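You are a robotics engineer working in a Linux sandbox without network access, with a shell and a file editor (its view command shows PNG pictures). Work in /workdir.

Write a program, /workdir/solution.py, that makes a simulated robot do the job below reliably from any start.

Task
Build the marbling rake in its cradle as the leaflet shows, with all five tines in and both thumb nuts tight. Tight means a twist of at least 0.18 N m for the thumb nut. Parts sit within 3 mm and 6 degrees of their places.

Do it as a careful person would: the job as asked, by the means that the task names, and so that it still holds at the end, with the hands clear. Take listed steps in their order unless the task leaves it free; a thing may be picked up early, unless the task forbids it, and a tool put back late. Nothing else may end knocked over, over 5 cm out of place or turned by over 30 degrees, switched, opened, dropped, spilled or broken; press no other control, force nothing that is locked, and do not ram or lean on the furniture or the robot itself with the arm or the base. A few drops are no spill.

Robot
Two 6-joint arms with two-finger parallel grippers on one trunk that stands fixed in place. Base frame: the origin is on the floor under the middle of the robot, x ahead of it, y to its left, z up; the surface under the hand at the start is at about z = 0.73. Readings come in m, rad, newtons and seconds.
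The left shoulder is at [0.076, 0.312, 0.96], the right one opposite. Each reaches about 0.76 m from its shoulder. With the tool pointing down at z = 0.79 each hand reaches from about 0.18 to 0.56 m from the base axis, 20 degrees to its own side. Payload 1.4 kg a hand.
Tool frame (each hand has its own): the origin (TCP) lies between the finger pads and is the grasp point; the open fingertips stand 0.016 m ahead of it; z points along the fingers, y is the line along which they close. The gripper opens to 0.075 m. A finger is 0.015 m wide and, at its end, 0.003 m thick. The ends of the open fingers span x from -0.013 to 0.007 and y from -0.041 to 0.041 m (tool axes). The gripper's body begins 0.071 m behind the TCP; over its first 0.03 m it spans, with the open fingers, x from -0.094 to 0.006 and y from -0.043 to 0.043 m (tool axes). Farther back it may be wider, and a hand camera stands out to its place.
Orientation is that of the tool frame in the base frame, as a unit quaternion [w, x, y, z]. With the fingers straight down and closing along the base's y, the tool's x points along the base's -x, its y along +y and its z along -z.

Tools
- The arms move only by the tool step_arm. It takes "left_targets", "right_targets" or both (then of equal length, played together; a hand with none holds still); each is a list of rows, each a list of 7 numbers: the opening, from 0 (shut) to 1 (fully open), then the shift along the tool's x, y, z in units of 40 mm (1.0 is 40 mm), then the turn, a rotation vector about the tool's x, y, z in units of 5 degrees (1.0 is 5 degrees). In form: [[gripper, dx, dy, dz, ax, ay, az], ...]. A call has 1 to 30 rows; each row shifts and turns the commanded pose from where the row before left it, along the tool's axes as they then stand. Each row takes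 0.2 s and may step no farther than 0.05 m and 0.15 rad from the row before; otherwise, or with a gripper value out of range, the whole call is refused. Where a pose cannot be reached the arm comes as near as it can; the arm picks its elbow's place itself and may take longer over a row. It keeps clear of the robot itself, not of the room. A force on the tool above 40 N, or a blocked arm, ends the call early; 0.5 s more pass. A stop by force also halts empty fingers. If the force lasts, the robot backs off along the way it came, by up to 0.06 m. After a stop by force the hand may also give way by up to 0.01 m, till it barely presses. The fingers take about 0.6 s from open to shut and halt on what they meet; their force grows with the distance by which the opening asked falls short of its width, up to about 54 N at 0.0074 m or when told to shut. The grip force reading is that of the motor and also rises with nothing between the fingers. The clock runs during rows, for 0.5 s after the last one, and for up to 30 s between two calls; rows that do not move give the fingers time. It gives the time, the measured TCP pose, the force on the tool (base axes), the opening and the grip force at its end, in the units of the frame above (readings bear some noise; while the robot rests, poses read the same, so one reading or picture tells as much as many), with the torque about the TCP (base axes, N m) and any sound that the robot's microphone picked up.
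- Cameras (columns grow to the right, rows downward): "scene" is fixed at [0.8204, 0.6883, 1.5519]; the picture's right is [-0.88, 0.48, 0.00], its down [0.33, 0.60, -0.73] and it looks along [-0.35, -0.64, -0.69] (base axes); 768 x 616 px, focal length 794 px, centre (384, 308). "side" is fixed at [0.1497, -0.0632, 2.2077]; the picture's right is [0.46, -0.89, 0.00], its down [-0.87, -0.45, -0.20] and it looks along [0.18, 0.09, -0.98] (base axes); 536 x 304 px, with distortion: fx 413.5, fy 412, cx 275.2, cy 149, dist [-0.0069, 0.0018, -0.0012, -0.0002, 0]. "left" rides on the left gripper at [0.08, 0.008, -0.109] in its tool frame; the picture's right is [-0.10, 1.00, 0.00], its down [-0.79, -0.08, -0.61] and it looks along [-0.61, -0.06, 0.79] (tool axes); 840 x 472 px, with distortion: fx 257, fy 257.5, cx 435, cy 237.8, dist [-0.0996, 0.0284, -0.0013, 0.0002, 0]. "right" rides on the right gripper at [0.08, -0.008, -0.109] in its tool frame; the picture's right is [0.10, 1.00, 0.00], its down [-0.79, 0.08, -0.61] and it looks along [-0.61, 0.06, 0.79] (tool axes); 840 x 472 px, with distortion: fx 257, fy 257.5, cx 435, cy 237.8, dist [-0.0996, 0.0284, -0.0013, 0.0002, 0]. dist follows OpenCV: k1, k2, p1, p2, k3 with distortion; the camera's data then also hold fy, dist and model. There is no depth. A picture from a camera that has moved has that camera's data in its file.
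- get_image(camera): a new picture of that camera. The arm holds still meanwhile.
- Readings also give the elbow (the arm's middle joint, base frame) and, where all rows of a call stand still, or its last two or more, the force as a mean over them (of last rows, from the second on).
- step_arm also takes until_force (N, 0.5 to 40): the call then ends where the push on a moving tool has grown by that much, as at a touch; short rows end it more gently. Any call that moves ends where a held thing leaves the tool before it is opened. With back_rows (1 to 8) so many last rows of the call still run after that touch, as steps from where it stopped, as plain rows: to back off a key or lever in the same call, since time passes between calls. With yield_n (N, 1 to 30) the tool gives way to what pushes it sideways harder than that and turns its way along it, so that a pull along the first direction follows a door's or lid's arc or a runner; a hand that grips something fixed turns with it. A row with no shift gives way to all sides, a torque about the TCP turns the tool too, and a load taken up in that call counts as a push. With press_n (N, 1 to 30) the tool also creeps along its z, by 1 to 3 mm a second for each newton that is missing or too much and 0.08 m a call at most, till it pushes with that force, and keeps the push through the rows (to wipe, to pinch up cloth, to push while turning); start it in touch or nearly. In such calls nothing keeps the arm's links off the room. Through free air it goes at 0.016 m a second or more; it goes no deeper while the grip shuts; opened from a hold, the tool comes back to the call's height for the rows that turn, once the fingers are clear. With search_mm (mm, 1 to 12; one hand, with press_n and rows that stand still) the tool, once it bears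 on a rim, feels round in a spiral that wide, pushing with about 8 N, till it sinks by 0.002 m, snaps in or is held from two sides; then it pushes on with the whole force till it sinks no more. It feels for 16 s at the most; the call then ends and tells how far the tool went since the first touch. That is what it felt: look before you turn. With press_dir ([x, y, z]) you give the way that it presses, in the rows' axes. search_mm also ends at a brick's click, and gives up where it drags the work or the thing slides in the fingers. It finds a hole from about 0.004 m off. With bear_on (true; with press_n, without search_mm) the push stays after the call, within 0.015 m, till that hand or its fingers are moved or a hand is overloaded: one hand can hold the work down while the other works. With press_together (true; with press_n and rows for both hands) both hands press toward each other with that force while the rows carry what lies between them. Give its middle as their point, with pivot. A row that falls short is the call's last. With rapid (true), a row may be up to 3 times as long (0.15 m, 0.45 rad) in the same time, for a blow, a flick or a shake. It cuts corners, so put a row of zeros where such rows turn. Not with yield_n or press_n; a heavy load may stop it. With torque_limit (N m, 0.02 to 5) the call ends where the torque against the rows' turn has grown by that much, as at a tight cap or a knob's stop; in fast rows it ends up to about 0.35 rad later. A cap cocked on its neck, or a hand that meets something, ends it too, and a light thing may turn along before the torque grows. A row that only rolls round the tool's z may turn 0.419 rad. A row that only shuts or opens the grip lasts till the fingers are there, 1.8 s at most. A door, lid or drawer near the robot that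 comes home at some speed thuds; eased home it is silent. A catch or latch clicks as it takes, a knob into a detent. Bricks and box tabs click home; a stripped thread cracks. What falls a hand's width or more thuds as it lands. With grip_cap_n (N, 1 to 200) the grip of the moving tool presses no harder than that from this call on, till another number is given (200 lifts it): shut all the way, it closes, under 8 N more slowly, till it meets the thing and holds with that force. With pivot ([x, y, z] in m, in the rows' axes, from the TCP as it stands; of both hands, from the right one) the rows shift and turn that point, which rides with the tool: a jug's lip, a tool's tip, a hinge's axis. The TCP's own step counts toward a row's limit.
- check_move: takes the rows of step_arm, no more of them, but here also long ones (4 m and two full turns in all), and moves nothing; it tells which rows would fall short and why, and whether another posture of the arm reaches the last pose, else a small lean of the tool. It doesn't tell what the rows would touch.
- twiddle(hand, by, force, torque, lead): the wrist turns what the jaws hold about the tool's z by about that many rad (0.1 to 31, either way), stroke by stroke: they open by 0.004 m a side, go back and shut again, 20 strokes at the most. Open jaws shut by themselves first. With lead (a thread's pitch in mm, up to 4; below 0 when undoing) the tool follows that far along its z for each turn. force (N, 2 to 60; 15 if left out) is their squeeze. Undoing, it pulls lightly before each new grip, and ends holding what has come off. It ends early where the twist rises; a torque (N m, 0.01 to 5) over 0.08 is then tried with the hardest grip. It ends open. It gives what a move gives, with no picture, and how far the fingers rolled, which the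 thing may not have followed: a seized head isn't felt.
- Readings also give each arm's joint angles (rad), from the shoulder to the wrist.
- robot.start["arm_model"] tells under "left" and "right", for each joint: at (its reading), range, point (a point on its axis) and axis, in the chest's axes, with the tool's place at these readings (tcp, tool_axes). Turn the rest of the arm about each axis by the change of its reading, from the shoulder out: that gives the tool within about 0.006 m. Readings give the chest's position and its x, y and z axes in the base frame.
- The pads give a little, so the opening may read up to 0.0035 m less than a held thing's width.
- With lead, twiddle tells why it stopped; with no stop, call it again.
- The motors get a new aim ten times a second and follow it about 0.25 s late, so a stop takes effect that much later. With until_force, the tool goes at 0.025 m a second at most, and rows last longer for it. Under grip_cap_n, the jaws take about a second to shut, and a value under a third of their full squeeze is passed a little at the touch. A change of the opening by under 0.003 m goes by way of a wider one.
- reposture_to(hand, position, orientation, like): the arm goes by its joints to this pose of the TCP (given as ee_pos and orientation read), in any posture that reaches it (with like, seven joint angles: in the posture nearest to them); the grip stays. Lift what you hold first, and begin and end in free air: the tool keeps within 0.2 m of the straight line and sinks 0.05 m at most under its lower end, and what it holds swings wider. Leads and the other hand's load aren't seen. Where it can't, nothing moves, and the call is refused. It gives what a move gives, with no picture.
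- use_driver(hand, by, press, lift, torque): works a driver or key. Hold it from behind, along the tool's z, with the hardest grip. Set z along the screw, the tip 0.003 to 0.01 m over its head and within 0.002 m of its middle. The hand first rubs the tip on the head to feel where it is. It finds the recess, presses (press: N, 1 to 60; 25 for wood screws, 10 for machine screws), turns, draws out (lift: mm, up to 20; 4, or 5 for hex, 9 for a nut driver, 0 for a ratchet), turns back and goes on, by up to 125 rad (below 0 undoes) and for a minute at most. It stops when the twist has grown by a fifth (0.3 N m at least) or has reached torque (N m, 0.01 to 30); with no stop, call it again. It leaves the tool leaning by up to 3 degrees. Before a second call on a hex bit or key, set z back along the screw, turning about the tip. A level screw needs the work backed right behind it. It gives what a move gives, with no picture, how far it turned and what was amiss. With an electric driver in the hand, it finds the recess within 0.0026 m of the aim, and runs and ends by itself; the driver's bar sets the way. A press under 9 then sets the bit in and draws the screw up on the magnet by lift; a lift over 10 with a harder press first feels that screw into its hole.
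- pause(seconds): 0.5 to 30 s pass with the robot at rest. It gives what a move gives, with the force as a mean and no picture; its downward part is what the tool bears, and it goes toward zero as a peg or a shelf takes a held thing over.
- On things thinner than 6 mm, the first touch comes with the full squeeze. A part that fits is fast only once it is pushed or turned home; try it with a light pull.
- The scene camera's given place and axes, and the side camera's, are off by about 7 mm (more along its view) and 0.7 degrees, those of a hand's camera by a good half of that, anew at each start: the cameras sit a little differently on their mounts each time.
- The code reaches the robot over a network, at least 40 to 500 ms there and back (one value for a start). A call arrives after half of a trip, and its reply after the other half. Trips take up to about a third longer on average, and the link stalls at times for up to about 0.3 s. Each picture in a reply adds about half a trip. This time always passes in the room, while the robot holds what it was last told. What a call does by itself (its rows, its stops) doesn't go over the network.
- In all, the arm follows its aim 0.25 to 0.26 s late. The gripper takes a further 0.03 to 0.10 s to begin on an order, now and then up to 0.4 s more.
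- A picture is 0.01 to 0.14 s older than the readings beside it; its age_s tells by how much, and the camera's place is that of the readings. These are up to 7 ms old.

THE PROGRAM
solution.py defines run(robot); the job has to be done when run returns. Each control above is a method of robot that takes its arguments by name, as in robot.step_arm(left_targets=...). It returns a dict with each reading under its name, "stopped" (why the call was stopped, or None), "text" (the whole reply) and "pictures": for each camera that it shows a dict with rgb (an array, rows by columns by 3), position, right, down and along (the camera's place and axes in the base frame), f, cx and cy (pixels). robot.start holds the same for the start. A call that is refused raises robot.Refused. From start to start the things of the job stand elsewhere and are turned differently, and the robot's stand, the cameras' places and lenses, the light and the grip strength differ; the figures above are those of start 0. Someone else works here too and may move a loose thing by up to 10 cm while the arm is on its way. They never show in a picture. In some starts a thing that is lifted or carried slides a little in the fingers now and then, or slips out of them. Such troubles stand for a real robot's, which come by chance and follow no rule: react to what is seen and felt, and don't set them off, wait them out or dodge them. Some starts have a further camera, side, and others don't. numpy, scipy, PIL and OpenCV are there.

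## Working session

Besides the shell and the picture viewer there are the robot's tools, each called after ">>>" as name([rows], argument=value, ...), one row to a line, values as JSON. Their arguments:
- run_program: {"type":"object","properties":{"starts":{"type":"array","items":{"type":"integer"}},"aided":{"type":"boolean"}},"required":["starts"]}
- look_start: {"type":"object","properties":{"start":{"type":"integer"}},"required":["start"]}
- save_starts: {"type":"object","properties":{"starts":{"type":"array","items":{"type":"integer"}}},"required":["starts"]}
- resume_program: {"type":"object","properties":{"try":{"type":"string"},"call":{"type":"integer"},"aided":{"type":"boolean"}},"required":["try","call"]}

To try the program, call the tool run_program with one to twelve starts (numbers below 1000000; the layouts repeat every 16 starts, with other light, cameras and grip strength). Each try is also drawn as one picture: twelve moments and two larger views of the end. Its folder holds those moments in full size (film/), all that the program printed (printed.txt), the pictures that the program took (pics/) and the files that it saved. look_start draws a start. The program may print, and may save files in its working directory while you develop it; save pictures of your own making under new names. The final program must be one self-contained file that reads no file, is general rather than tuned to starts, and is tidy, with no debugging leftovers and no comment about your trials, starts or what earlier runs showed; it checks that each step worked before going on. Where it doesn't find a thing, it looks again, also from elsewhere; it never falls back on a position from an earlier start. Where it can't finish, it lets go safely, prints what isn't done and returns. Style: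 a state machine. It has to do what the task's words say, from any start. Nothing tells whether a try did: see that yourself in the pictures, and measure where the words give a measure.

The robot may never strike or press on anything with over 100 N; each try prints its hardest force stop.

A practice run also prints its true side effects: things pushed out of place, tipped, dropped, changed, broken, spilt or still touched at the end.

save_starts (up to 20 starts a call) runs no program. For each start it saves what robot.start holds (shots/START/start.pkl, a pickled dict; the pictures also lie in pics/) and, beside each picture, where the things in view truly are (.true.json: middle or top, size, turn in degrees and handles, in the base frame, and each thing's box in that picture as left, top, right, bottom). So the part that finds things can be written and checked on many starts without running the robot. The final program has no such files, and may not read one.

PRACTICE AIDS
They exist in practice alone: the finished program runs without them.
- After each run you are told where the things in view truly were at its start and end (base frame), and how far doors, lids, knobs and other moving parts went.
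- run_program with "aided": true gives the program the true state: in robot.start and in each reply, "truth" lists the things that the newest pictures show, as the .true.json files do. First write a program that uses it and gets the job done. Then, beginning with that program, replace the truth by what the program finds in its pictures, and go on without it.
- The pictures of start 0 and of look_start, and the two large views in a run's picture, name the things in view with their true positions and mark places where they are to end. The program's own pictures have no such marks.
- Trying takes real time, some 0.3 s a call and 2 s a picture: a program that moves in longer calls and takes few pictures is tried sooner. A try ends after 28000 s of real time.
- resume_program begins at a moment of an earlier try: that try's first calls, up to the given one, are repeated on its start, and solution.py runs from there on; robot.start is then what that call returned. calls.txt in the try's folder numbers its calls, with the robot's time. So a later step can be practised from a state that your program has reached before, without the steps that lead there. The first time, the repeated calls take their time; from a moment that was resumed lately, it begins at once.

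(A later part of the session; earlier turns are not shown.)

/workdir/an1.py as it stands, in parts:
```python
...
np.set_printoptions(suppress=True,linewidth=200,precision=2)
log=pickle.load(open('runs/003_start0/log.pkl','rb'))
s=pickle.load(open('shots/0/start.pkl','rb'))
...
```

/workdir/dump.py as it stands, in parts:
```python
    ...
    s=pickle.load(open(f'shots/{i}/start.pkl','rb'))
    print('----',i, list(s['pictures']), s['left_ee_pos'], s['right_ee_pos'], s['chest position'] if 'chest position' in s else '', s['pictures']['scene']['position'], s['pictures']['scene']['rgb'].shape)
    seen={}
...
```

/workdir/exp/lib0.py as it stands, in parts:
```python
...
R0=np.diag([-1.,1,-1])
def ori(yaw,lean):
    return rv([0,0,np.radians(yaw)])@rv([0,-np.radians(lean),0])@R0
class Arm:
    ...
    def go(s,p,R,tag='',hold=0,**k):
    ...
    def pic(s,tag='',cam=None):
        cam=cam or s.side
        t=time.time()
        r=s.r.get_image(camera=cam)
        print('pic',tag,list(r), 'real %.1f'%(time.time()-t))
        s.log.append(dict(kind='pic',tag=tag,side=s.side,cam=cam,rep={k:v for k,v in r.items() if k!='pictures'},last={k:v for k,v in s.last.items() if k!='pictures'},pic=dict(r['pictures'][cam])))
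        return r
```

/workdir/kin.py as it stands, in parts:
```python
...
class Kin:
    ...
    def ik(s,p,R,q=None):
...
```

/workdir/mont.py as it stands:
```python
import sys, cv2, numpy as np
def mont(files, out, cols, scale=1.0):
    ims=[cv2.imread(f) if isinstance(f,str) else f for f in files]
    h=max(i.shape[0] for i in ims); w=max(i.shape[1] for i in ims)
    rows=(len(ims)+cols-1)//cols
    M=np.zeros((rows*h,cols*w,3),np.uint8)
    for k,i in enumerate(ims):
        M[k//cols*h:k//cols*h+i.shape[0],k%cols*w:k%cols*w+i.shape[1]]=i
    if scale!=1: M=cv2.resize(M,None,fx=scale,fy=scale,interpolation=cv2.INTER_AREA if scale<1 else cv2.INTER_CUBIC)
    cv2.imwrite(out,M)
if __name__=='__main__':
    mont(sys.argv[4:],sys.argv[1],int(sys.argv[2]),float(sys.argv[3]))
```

View /workdir/v/a.png

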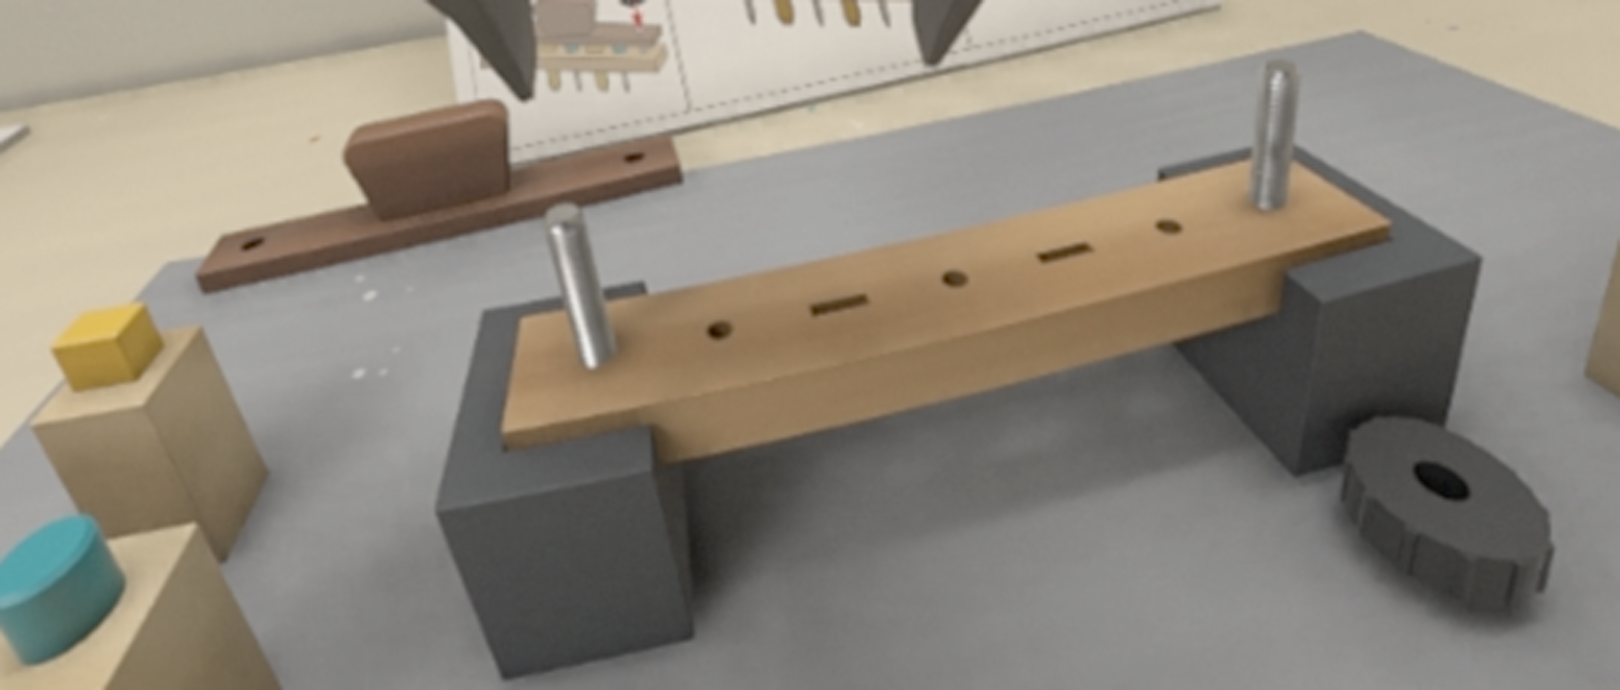

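View /workdir/v/b.png

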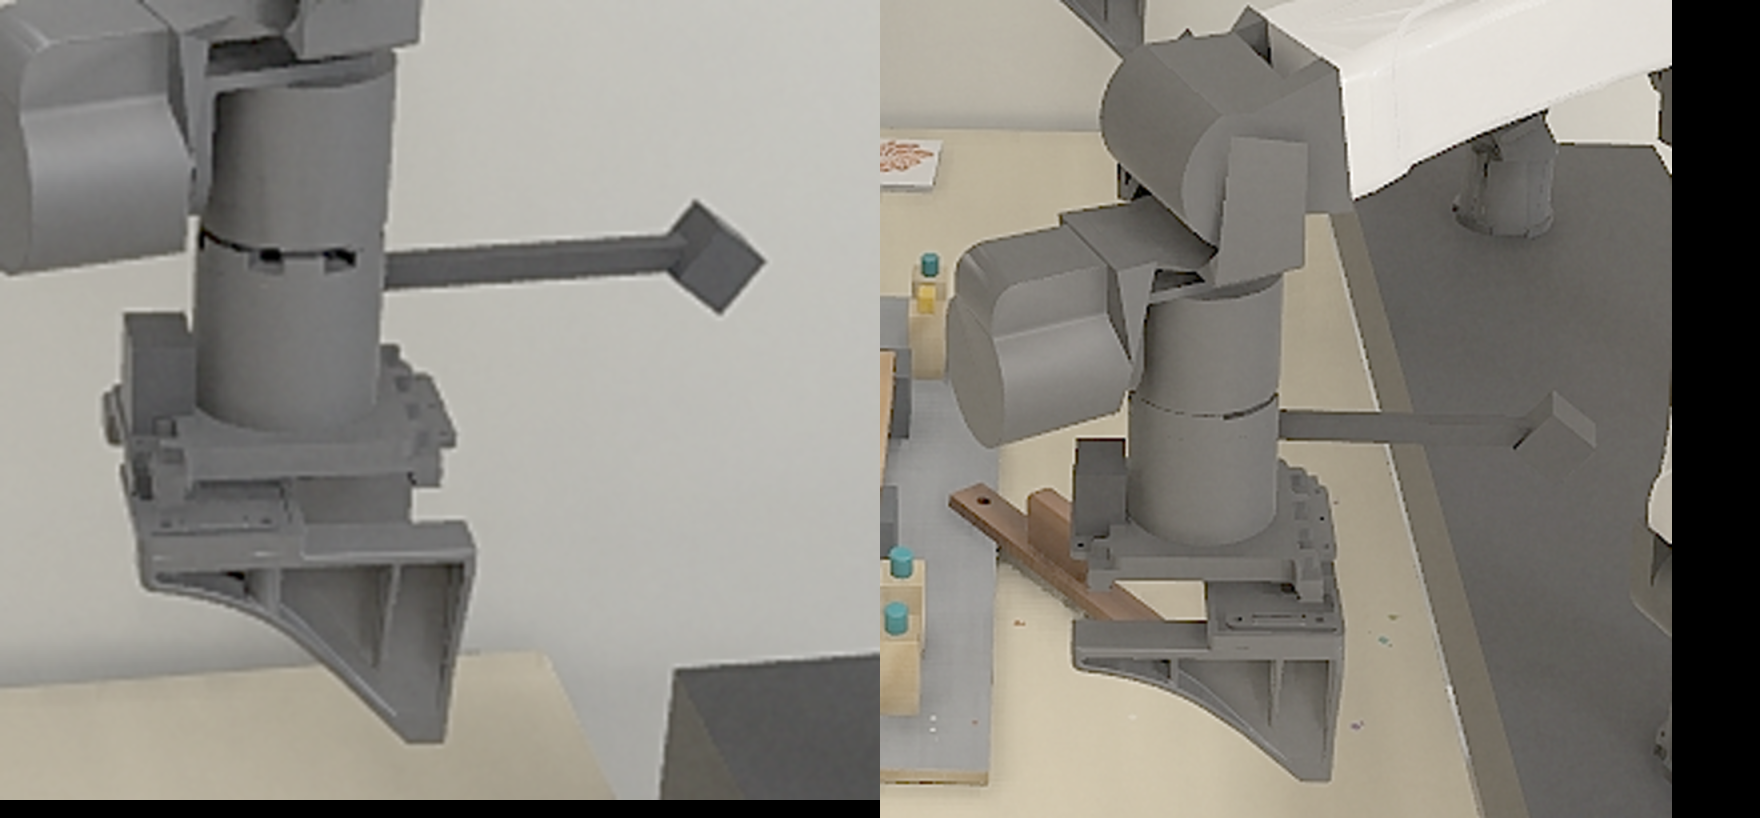

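```bash
cd /workdir; cat > vis0.py <<'E'
import numpy as np, cv2, pickle
from scipy.spatial.transform import Rotation as Rot
from scipy.ndimage import map_coordinates
def rv(v): return Rot.from_rotvec(v).as_matrix()
def lg(R): return Rot.from_matrix(R).as_rotvec()
def ortho(R):
    u,_,v=np.linalg.svd(R); return u@v
class View:
    def __init__(s,pic,width=None):
        s.rgb=pic['rgb']; s.h,s.w=s.rgb.shape[:2]
        s.c=np.array(pic['position'],float); s.R=ortho(np.array([pic['right'],pic['down'],pic['along']],float).T)
        s.f=np.array([pic['f'],pic.get('fy',pic['f'])],float); s.pp=np.array([pic['cx'],pic['cy']])-0.5
        s.k=np.array(pic.get('dist',np.zeros(5)),float)
        s.c0,s.R0=s.c.copy(),s.R.copy()
        s.img=cv2.GaussianBlur(np.sqrt(s.rgb.astype(np.float32)/255),(0,0),0.6)
        s.mask=np.ones((s.h,s.w),bool)
    def pix(s,Q):
        z=np.maximum(Q[...,2],1e-3); x=np.clip(Q[...,0]/z,-3,3); y=np.clip(Q[...,1]/z,-3,3)
        r=x*x+y*y; k=s.k; g=1+r*(k[0]+r*(k[1]+r*k[4]))
        return np.stack([x*g+2*k[2]*x*y+k[3]*(r+2*x*x),y*g+k[2]*(r+2*y*y)+2*k[3]*x*y],-1)*s.f+s.pp
    def proj(s,P,c=None,R=None):
        return s.pix((P-(s.c if c is None else c))@(s.R if R is None else R))
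    def ray(s,uv):
        K=np.array([[s.f[0],0,s.pp[0]],[0,s.f[1],s.pp[1]],[0,0,1]])
        n=cv2.undistortPointsIter(np.array(uv,float).reshape(-1,1,2),K,s.k,None,None,(3,50,1e-9)).reshape(-1,2)
        d=np.c_[n,np.ones(len(n))]@s.R.T
        return d/np.linalg.norm(d,axis=1)[:,None]
    def onz(s,uv,z):
        d=s.ray(uv); return s.c+d*((z-s.c[2])/d[:,2])[:,None]
G=dict(bx0=-0.09,bx1=0.16,by=0.28,bz=0.741,tz=0.73,pw=0.014,pwy=0.014,pz=0.793,rx=0.016,ry=0.096,rz0=0.779,rz=0.795,cx=0.027,cy0=0.068,cy1=0.107,cz=0.791,sy=0.078,sr=0.004,sz=0.83,pitch=0.026,hr=0.0025,slx=0.0017,sly=0.006,p1=0.165,p2=0.22,px=-0.035,tr=0.007,tz1=0.807,fx=0.006,fy=0.008)
def prims(g):
    B=[([g['bx0'],-g['by'],g['tz']],[g['bx1'],g['by'],g['bz']]),([-g['rx'],-g['ry'],g['rz0']],[g['rx'],g['ry'],g['rz']]),
       ([-g['cx'],g['cy0'],g['bz']],[g['cx'],g['cy1'],g['cz']]),([-g['cx'],-g['cy1'],g['bz']],[g['cx'],-g['cy0'],g['cz']])]
    C=[(0,g['sy'],g['rz'],g['sz'],g['sr']),(0,-g['sy'],g['rz'],g['sz'],g['sr'])]
    for x,y,k in [(g['px'],g['p1'],0),(g['px'],g['p2'],0),(g['px'],-g['p1'],1),(g['px'],-g['p2'],0),(0.025,0.195,1)]:
        B.append(([x-g['pw'],y-g['pwy'],g['bz']],[x+g['pw'],y+g['pwy'],g['pz']]))
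        if k: B.append(([x-g['fx'],y-g['fy'],g['pz']],[x+g['fx'],y+g['fy'],g['tz1']]))
        else: C.append((x,y,g['pz'],g['tz1'],g['tr']))
    return np.array(B),np.array(C)
def seg(a,b,n):
    a=np.array(a,float);b=np.array(b,float);t=(np.arange(n)+0.5)/n*0.86+0.07
    return a+t[:,None]*(b-a),np.tile((b-a)/np.linalg.norm(b-a),(n,1))
def circ(x,y,z,r,n):
    t=np.arange(n)*2*np.pi/n
    return np.c_[x+r*np.cos(t),y+r*np.sin(t),np.full(n,z)],np.c_[-np.sin(t),np.cos(t),0*t]
def edges(g,c):
    B,C=prims(g);B0,_=prims(G0);E=[];L=[]
    for ib,((lo,hi),(l0,h0)) in enumerate(zip(B,B0)):
        for ax in range(3):
            n=int(np.clip((h0[ax]-l0[ax])/0.005,3,40))
            for i in (0,1):
                for j in (0,1):
                    a=lo.copy();a[(ax+1)%3]=(lo,hi)[i][(ax+1)%3];a[(ax+2)%3]=(lo,hi)[j][(ax+2)%3];b=a.copy();b[ax]=hi[ax]
                    E.append(seg(a,b,n));L+=[ib]*n
    for ic,(x,y,z0,z1,r) in enumerate(C):
        d=np.array([c[0]-x,c[1]-y]);D=np.linalg.norm(d);a=np.arctan2(d[1],d[0]);b=np.arccos(min(1,r/D))
        for t in (a+b,a-b):
            E.append(seg([x+r*np.cos(t),y+r*np.sin(t),z0],[x+r*np.cos(t),y+r*np.sin(t),z1],6));L+=[20+ic]*6
        E.append(circ(x,y,z1,r,12));E.append(circ(x,y,z0,r,12));L+=[20+ic]*24
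    for k in (-2,0,2): E.append(circ(0,k*g['pitch'],g['rz'],g['hr'],10));L+=[30]*10
    for k in (-1,1):
        y=k*g['pitch']
        for s in (-1,1):
            E.append(seg([s*g['slx'],y-g['sly'],g['rz']],[s*g['slx'],y+g['sly'],g['rz']],5));E.append(seg([-g['slx']/4,y+s*g['sly'],g['rz']],[g['slx']/4,y+s*g['sly'],g['rz']],2));L+=[31]*7
    return np.vstack([e[0] for e in E]),np.vstack([e[1] for e in E]),np.array(L)
G0=dict(G)
def visible(P,c,g):
    B,C=prims(g)
    B=np.concatenate([B,np.array([[[x-.72*r,y-.72*r,z0],[x+.72*r,y+.72*r,z1]] for x,y,z0,z1,r in C])])
    d=(c-P)[:,None,:];d=np.where(abs(d)<1e-9,1e-9,d)
    t0=(B[None,:,0]+1e-4-P[:,None])/d;t1=(B[None,:,1]-1e-4-P[:,None])/d
    a=np.minimum(t0,t1).max(2);b=np.maximum(t0,t1).min(2)
    return ~((a<b)&(b>0)&(a<1)).any(1)
def normals(v,P,T):
    uv=v.proj(P);t=v.proj(P+T*1e-4)-uv;t/=np.linalg.norm(t,axis=1)[:,None]+1e-12
    return uv,np.c_[-t[:,1],t[:,0]]
def inside(v,P,m=4):
    uv=v.proj(P);ok=(((P-v.c)@v.R)[:,2]>0.02)&(uv[:,0]>m)&(uv[:,0]<v.w-1-m)&(uv[:,1]>m)&(uv[:,1]<v.h-1-m)
    i=np.clip(uv.round().astype(int),0,[v.w-1,v.h-1]);return ok&v.mask[i[:,1],i[:,0]]
def search(v,uv,n,rng):
    s=np.arange(-rng-1,rng+1.01,0.5);t=np.c_[n[:,1],-n[:,0]]
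    prof=0
    for o in (-1.2,0,1.2):
        q=(uv[:,None]+o*t[:,None]+s[None,:,None]*n[:,None]).astype(np.float32)
        prof=prof+cv2.remap(v.img,q[...,0],q[...,1],cv2.INTER_CUBIC,borderMode=cv2.BORDER_REPLICATE)/3
    prof=prof**4.4
    gr=np.linalg.norm((prof[:,2:]-prof[:,:-2]),axis=2)
    gr2=np.linalg.norm((prof[:,2:]**(1/4.4)-prof[:,:-2]**(1/4.4)),axis=2)
    gr=np.linalg.norm((prof[:,2:]**(GAM)-prof[:,:-2]**(GAM)),axis=2)
    s=s[1:-1]
    pk=(gr[:,1:-1]>=gr[:,:-2])&(gr[:,1:-1]>gr[:,2:])
    sc=np.where(pk,np.minimum(gr2[:,1:-1],0.03)*np.exp(-0.5*(s[1:-1]/(0.6*rng))**2),0)
    j=sc.argmax(1)+1;i=np.arange(len(uv))
    a,b,c=gr[i,j-1],gr[i,j],gr[i,j+1]
    off=s[j]+0.25*(a-c)/np.minimum(a-2*b+c,-1e-9)
    return off,np.where(pk[i,j-1],gr2[i,j],0)
GAM=1/2.2
def coarse(v,P,T,ang=8,sig=2.0,step=0.5):
    ok=inside(v,P,-30);P=P[ok];T=T[ok]
    k=np.random.RandomState(0).permutation(len(P))[:350];P=P[k];T=T[k]
    uv,n=normals(v,P,T)
    gx=cv2.Sobel(v.img,cv2.CV_32F,1,0)/8;gy=cv2.Sobel(v.img,cv2.CV_32F,0,1)/8
    maps=[]
    for b in range(8):
        a=b*np.pi/8
        m=np.linalg.norm(gx*np.cos(a)+gy*np.sin(a),axis=2)-np.linalg.norm(-gx*np.sin(a)+gy*np.cos(a),axis=2)
        m=np.clip(m/0.015,-1,1)*v.mask;maps.append(cv2.copyMakeBorder(cv2.GaussianBlur(m.astype(np.float32),(0,0),sig),1,1,1,1,cv2.BORDER_CONSTANT,value=0))
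    maps=np.array(maps);bi=(np.arctan2(n[:,1],n[:,0])/(np.pi/8)).round().astype(int)%8
    g=np.radians(np.arange(-ang,ang+.01,step));best=(-1e9,None)
    Q=(P-v.c)@v.R
    for a in g:
        W=np.stack(np.meshgrid(g,g,[a]),-1).reshape(-1,3);Rs=rv(W)
        u=v.pix(np.einsum('nj,kjl->knl',Q,Rs));u=np.clip(u.round().astype(int)+1,0,[v.w+1,v.h+1])
        sc=maps[bi,u[...,1],u[...,0]].mean(1)
        if sc.max()>best[0]: best=(sc.max(),Rs[sc.argmax()])
    v.R=v.R@best[1];return best[0]
def fit(v,g,ranges=(8,6,4,3,2,2,1.5)):
    for rng in ranges:
        P,T,L=edges(g,v.c);ok=visible(P,v.c,g)&inside(v,P);P,T,L=P[ok],T[ok],L[ok]
        uv,n=normals(v,P,T);off,st=search(v,uv,n,rng);tgt=(uv*n).sum(1)+off;w0=np.clip(st/0.02,0,1)**2
        for it in range(4):
            r=(v.proj(P)*n).sum(1)-tgt
            J=np.array([((v.proj(P,v.c+d[:3],v.R@rv(d[3:]))*n).sum(1)-tgt-r)/1e-5 for d in np.eye(6)*1e-5]).T
            w=w0/(1+(r/(0.25*rng))**2)
            d=-np.linalg.solve(J.T@(J*w[:,None])+np.diag([1e4]*3+[1e2]*3),J.T@(w*r))
            v.c=v.c+d[:3];v.R=v.R@rv(d[3:])
    v.dbg=(P,n,tgt,w,r,L,uv+off[:,None]*n,ok)
    return np.mean((abs(r)<0.7)&(w0>0.2)),np.sqrt((w*r*r).sum()/w.sum()),len(P)
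def draw(v,sc=2):
    im=cv2.resize(v.rgb[...,::-1],None,fx=sc,fy=sc,interpolation=cv2.INTER_CUBIC)
    P,n,tgt,w,r,L,e,_=v.dbg
    for u,ww,rr in zip(v.proj(P),w,r):
        cv2.circle(im,tuple(((u+0.5)*sc-0.5).round().astype(int)),1,(0,255,0) if ww>0.2 and abs(rr)<0.7 else (0,0,255),-1)
    return im
def handmask(v):
    m=np.ones((v.h,v.w),np.uint8)
    cv2.fillPoly(m,[np.array([[360,195],[515,185],[650,325],[560,471],[330,471],[250,325]])+[int(v.pp[0]-435),int(v.pp[1]-238)]],0);v.mask=m>0
E
cat > an2.py <<'E'
from vis0 import *
from mont import mont
import time
np.set_printoptions(suppress=True,linewidth=200,precision=2)
log=pickle.load(open('runs/003_start0/log.pkl','rb'))
ims=[]
for e in log:
    if e['kind']!='pic' or e['cam']=='scene': continue
    v=View(e['pic']);v.c-=[0.555,0,0];v.c0-=[0.555,0,0];handmask(v)
    t=time.time()
    P,T,L=edges(G,v.c);ok=visible(P,v.c,G)
    s=coarse(v,P[ok],T[ok]);t1=time.time()
    print(e['tag'],s,fit(v,G),(v.c-v.c0)*1000,np.degrees(lg(v.R@v.R0.T)),t1-t,time.time()-t1)
    ims.append(draw(v)[:600])
mont([ims[1],ims[2],ims[5]],'v/a.png',1)
E
python3 an2.py
```

```text
over 0.49082118 (np.float64(0.8515007898894155), np.float64(0.26439050616805365), 633) [2.8  5.64 6.96] [ 1.81  1.63 -3.51] 2.6053719520568848 0.10184812545776367
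b 0.45183447 (np.float64(0.7045203969128997), np.float64(0.3415319974679645), 907) [3.31 6.53 4.02] [ 3.4   1.   -3.01] 2.6897404193878174 0.11590361595153809
c 0.37449732 (np.float64(0.6399416909620991), np.float64(0.3243962917673858), 686) [ 0.72  8.92 -0.44] [ 4.59  1.18 -2.66] 2.4411189556121826 0.10892128944396973
c2 0.43459633 (np.float64(0.6340740740740741), np.float64(0.33541073379302205), 675) [-1.03  7.08 -1.33] [ 4.64  1.18 -2.86] 2.7175512313842773 0.10829639434814453
shut 0.42778364 (np.float64(0.6470588235294118), np.float64(0.32292473395439114), 680) [-0.84  6.98 -1.26] [ 4.65  1.18 -2.87] 2.705944538116455 0.10939145088195801
d 0.46017665 (np.float64(0.6541554959785523), np.float64(0.33246042228485057), 746) [-1.38  4.39  2.  ] [ 3.88  1.67 -2.82] 2.163215160369873 0.1078023910522461
```

View /workdir/v/a.png

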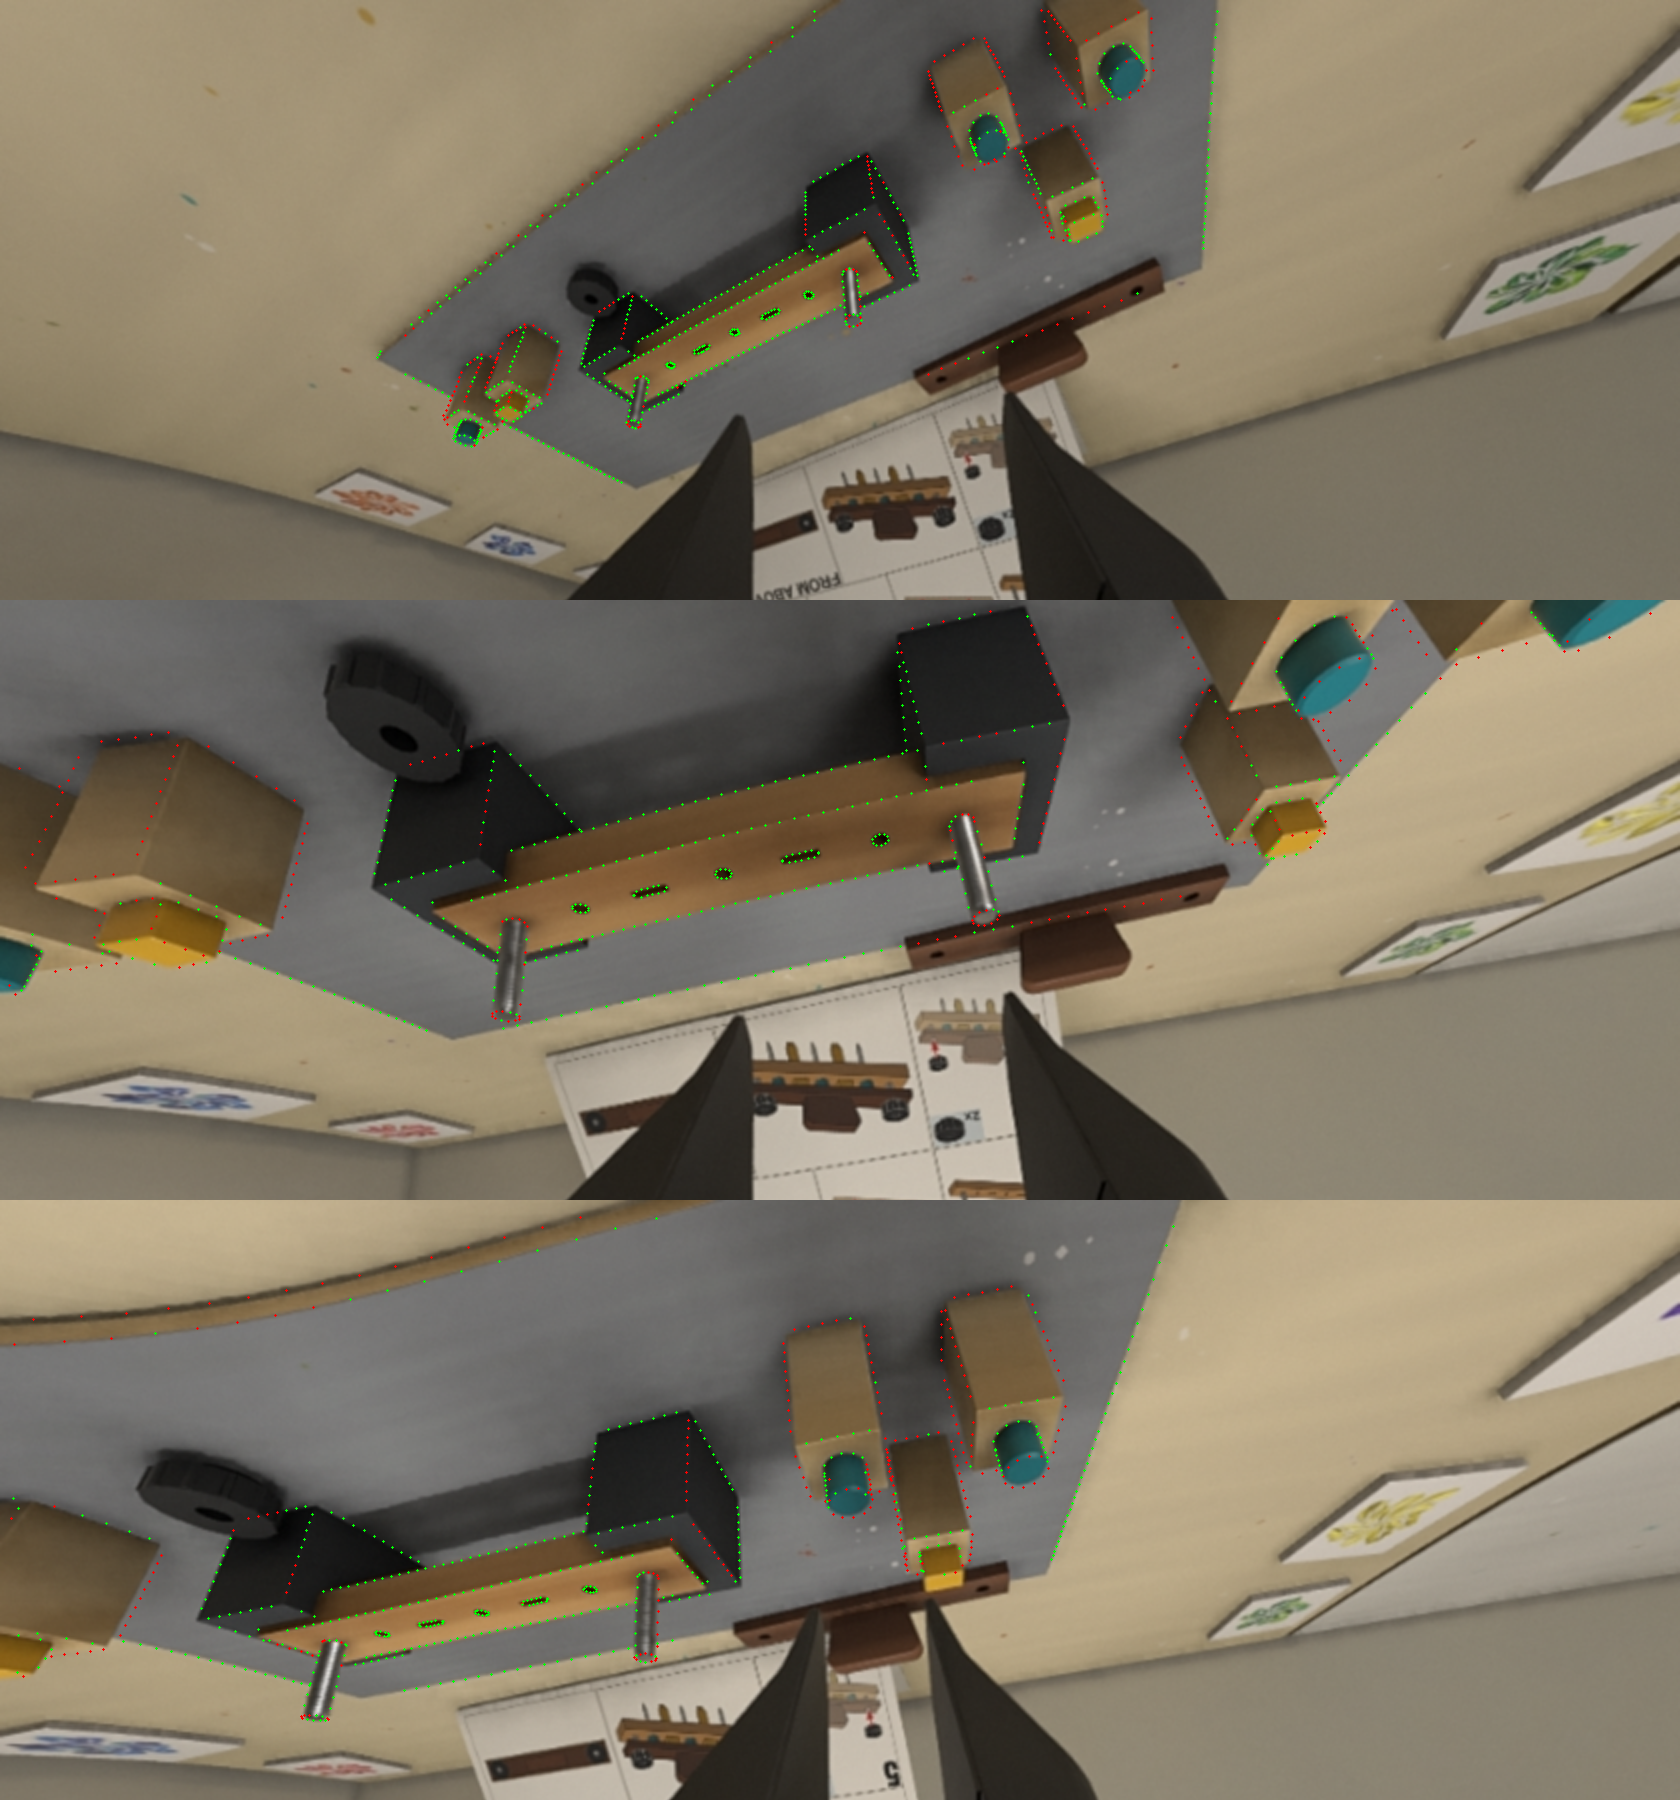

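```bash
cd /workdir; (cat exp/lib0.py; sed -n '/^class Kin/,/^R0=/p' kin.py) > exp/lib1.py; cat exp/lib1.py > solution.py; cat >> solution.py <<'E'
def run(robot):
    log=[]
    tr=robot.start['truth']
    if isinstance(tr,dict): print(list(tr)); tr=tr['things']
    f=max([t['centre'] for t in tr if t['name']=='flat tine'],key=lambda c:c[1])
    o=np.array([f[0]-0.025,f[1]-0.195,0]);print(o)
    log.append(dict(kind='start',o=o,truth=tr,model=robot.start['arm_model']))
    for side,sg in (('left',1),('right',-1)):
        A=Arm(robot,side,log);K=Kin(robot.start['arm_model'][side]);home=A.cp.copy()
        A.go([0.36,sg*0.25,1.0],ori(0,0),'a');A.pic('a')
        for k,(p,yaw,lean) in enumerate([((-0.12,0.08,0.95),0,0),((-0.05,0.19,0.89),0,20),((0.025,0.195,0.89),-10,40),((0.1,0.12,0.91),-20,48),((0,0.08,0.89),-60,35),((0,0.08,0.89),10,35),((0,0.02,0.88),0,42),((-0.06,0.0,0.90),-30,25),((-0.16,0.15,0.85),-45,10),((-0.16,0.15,0.85),45,10),((-0.13,0.2,0.86),-85,30),((-0.16,0.0,0.86),0,30)]):
            p=o+np.array(p)*[1,sg,1]
            for lean in range(lean,60,4):
                q,e=K.ik(p,ori(sg*yaw,lean))
                if e<1e-3 and q[2]>0.55: break
            else: print('skip',k);continue
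            A.g=(1,0.2,0.5)[k%3]
            A.go(p,ori(sg*yaw,lean),'p%d'%k,hold=1);A.pic('p%d'%k)
        A.go([0.3,sg*0.42,1.0],ori(0,0),'home')
    pickle.dump(log,open('log.pkl','wb'))
E
```

```text
(no output)
```

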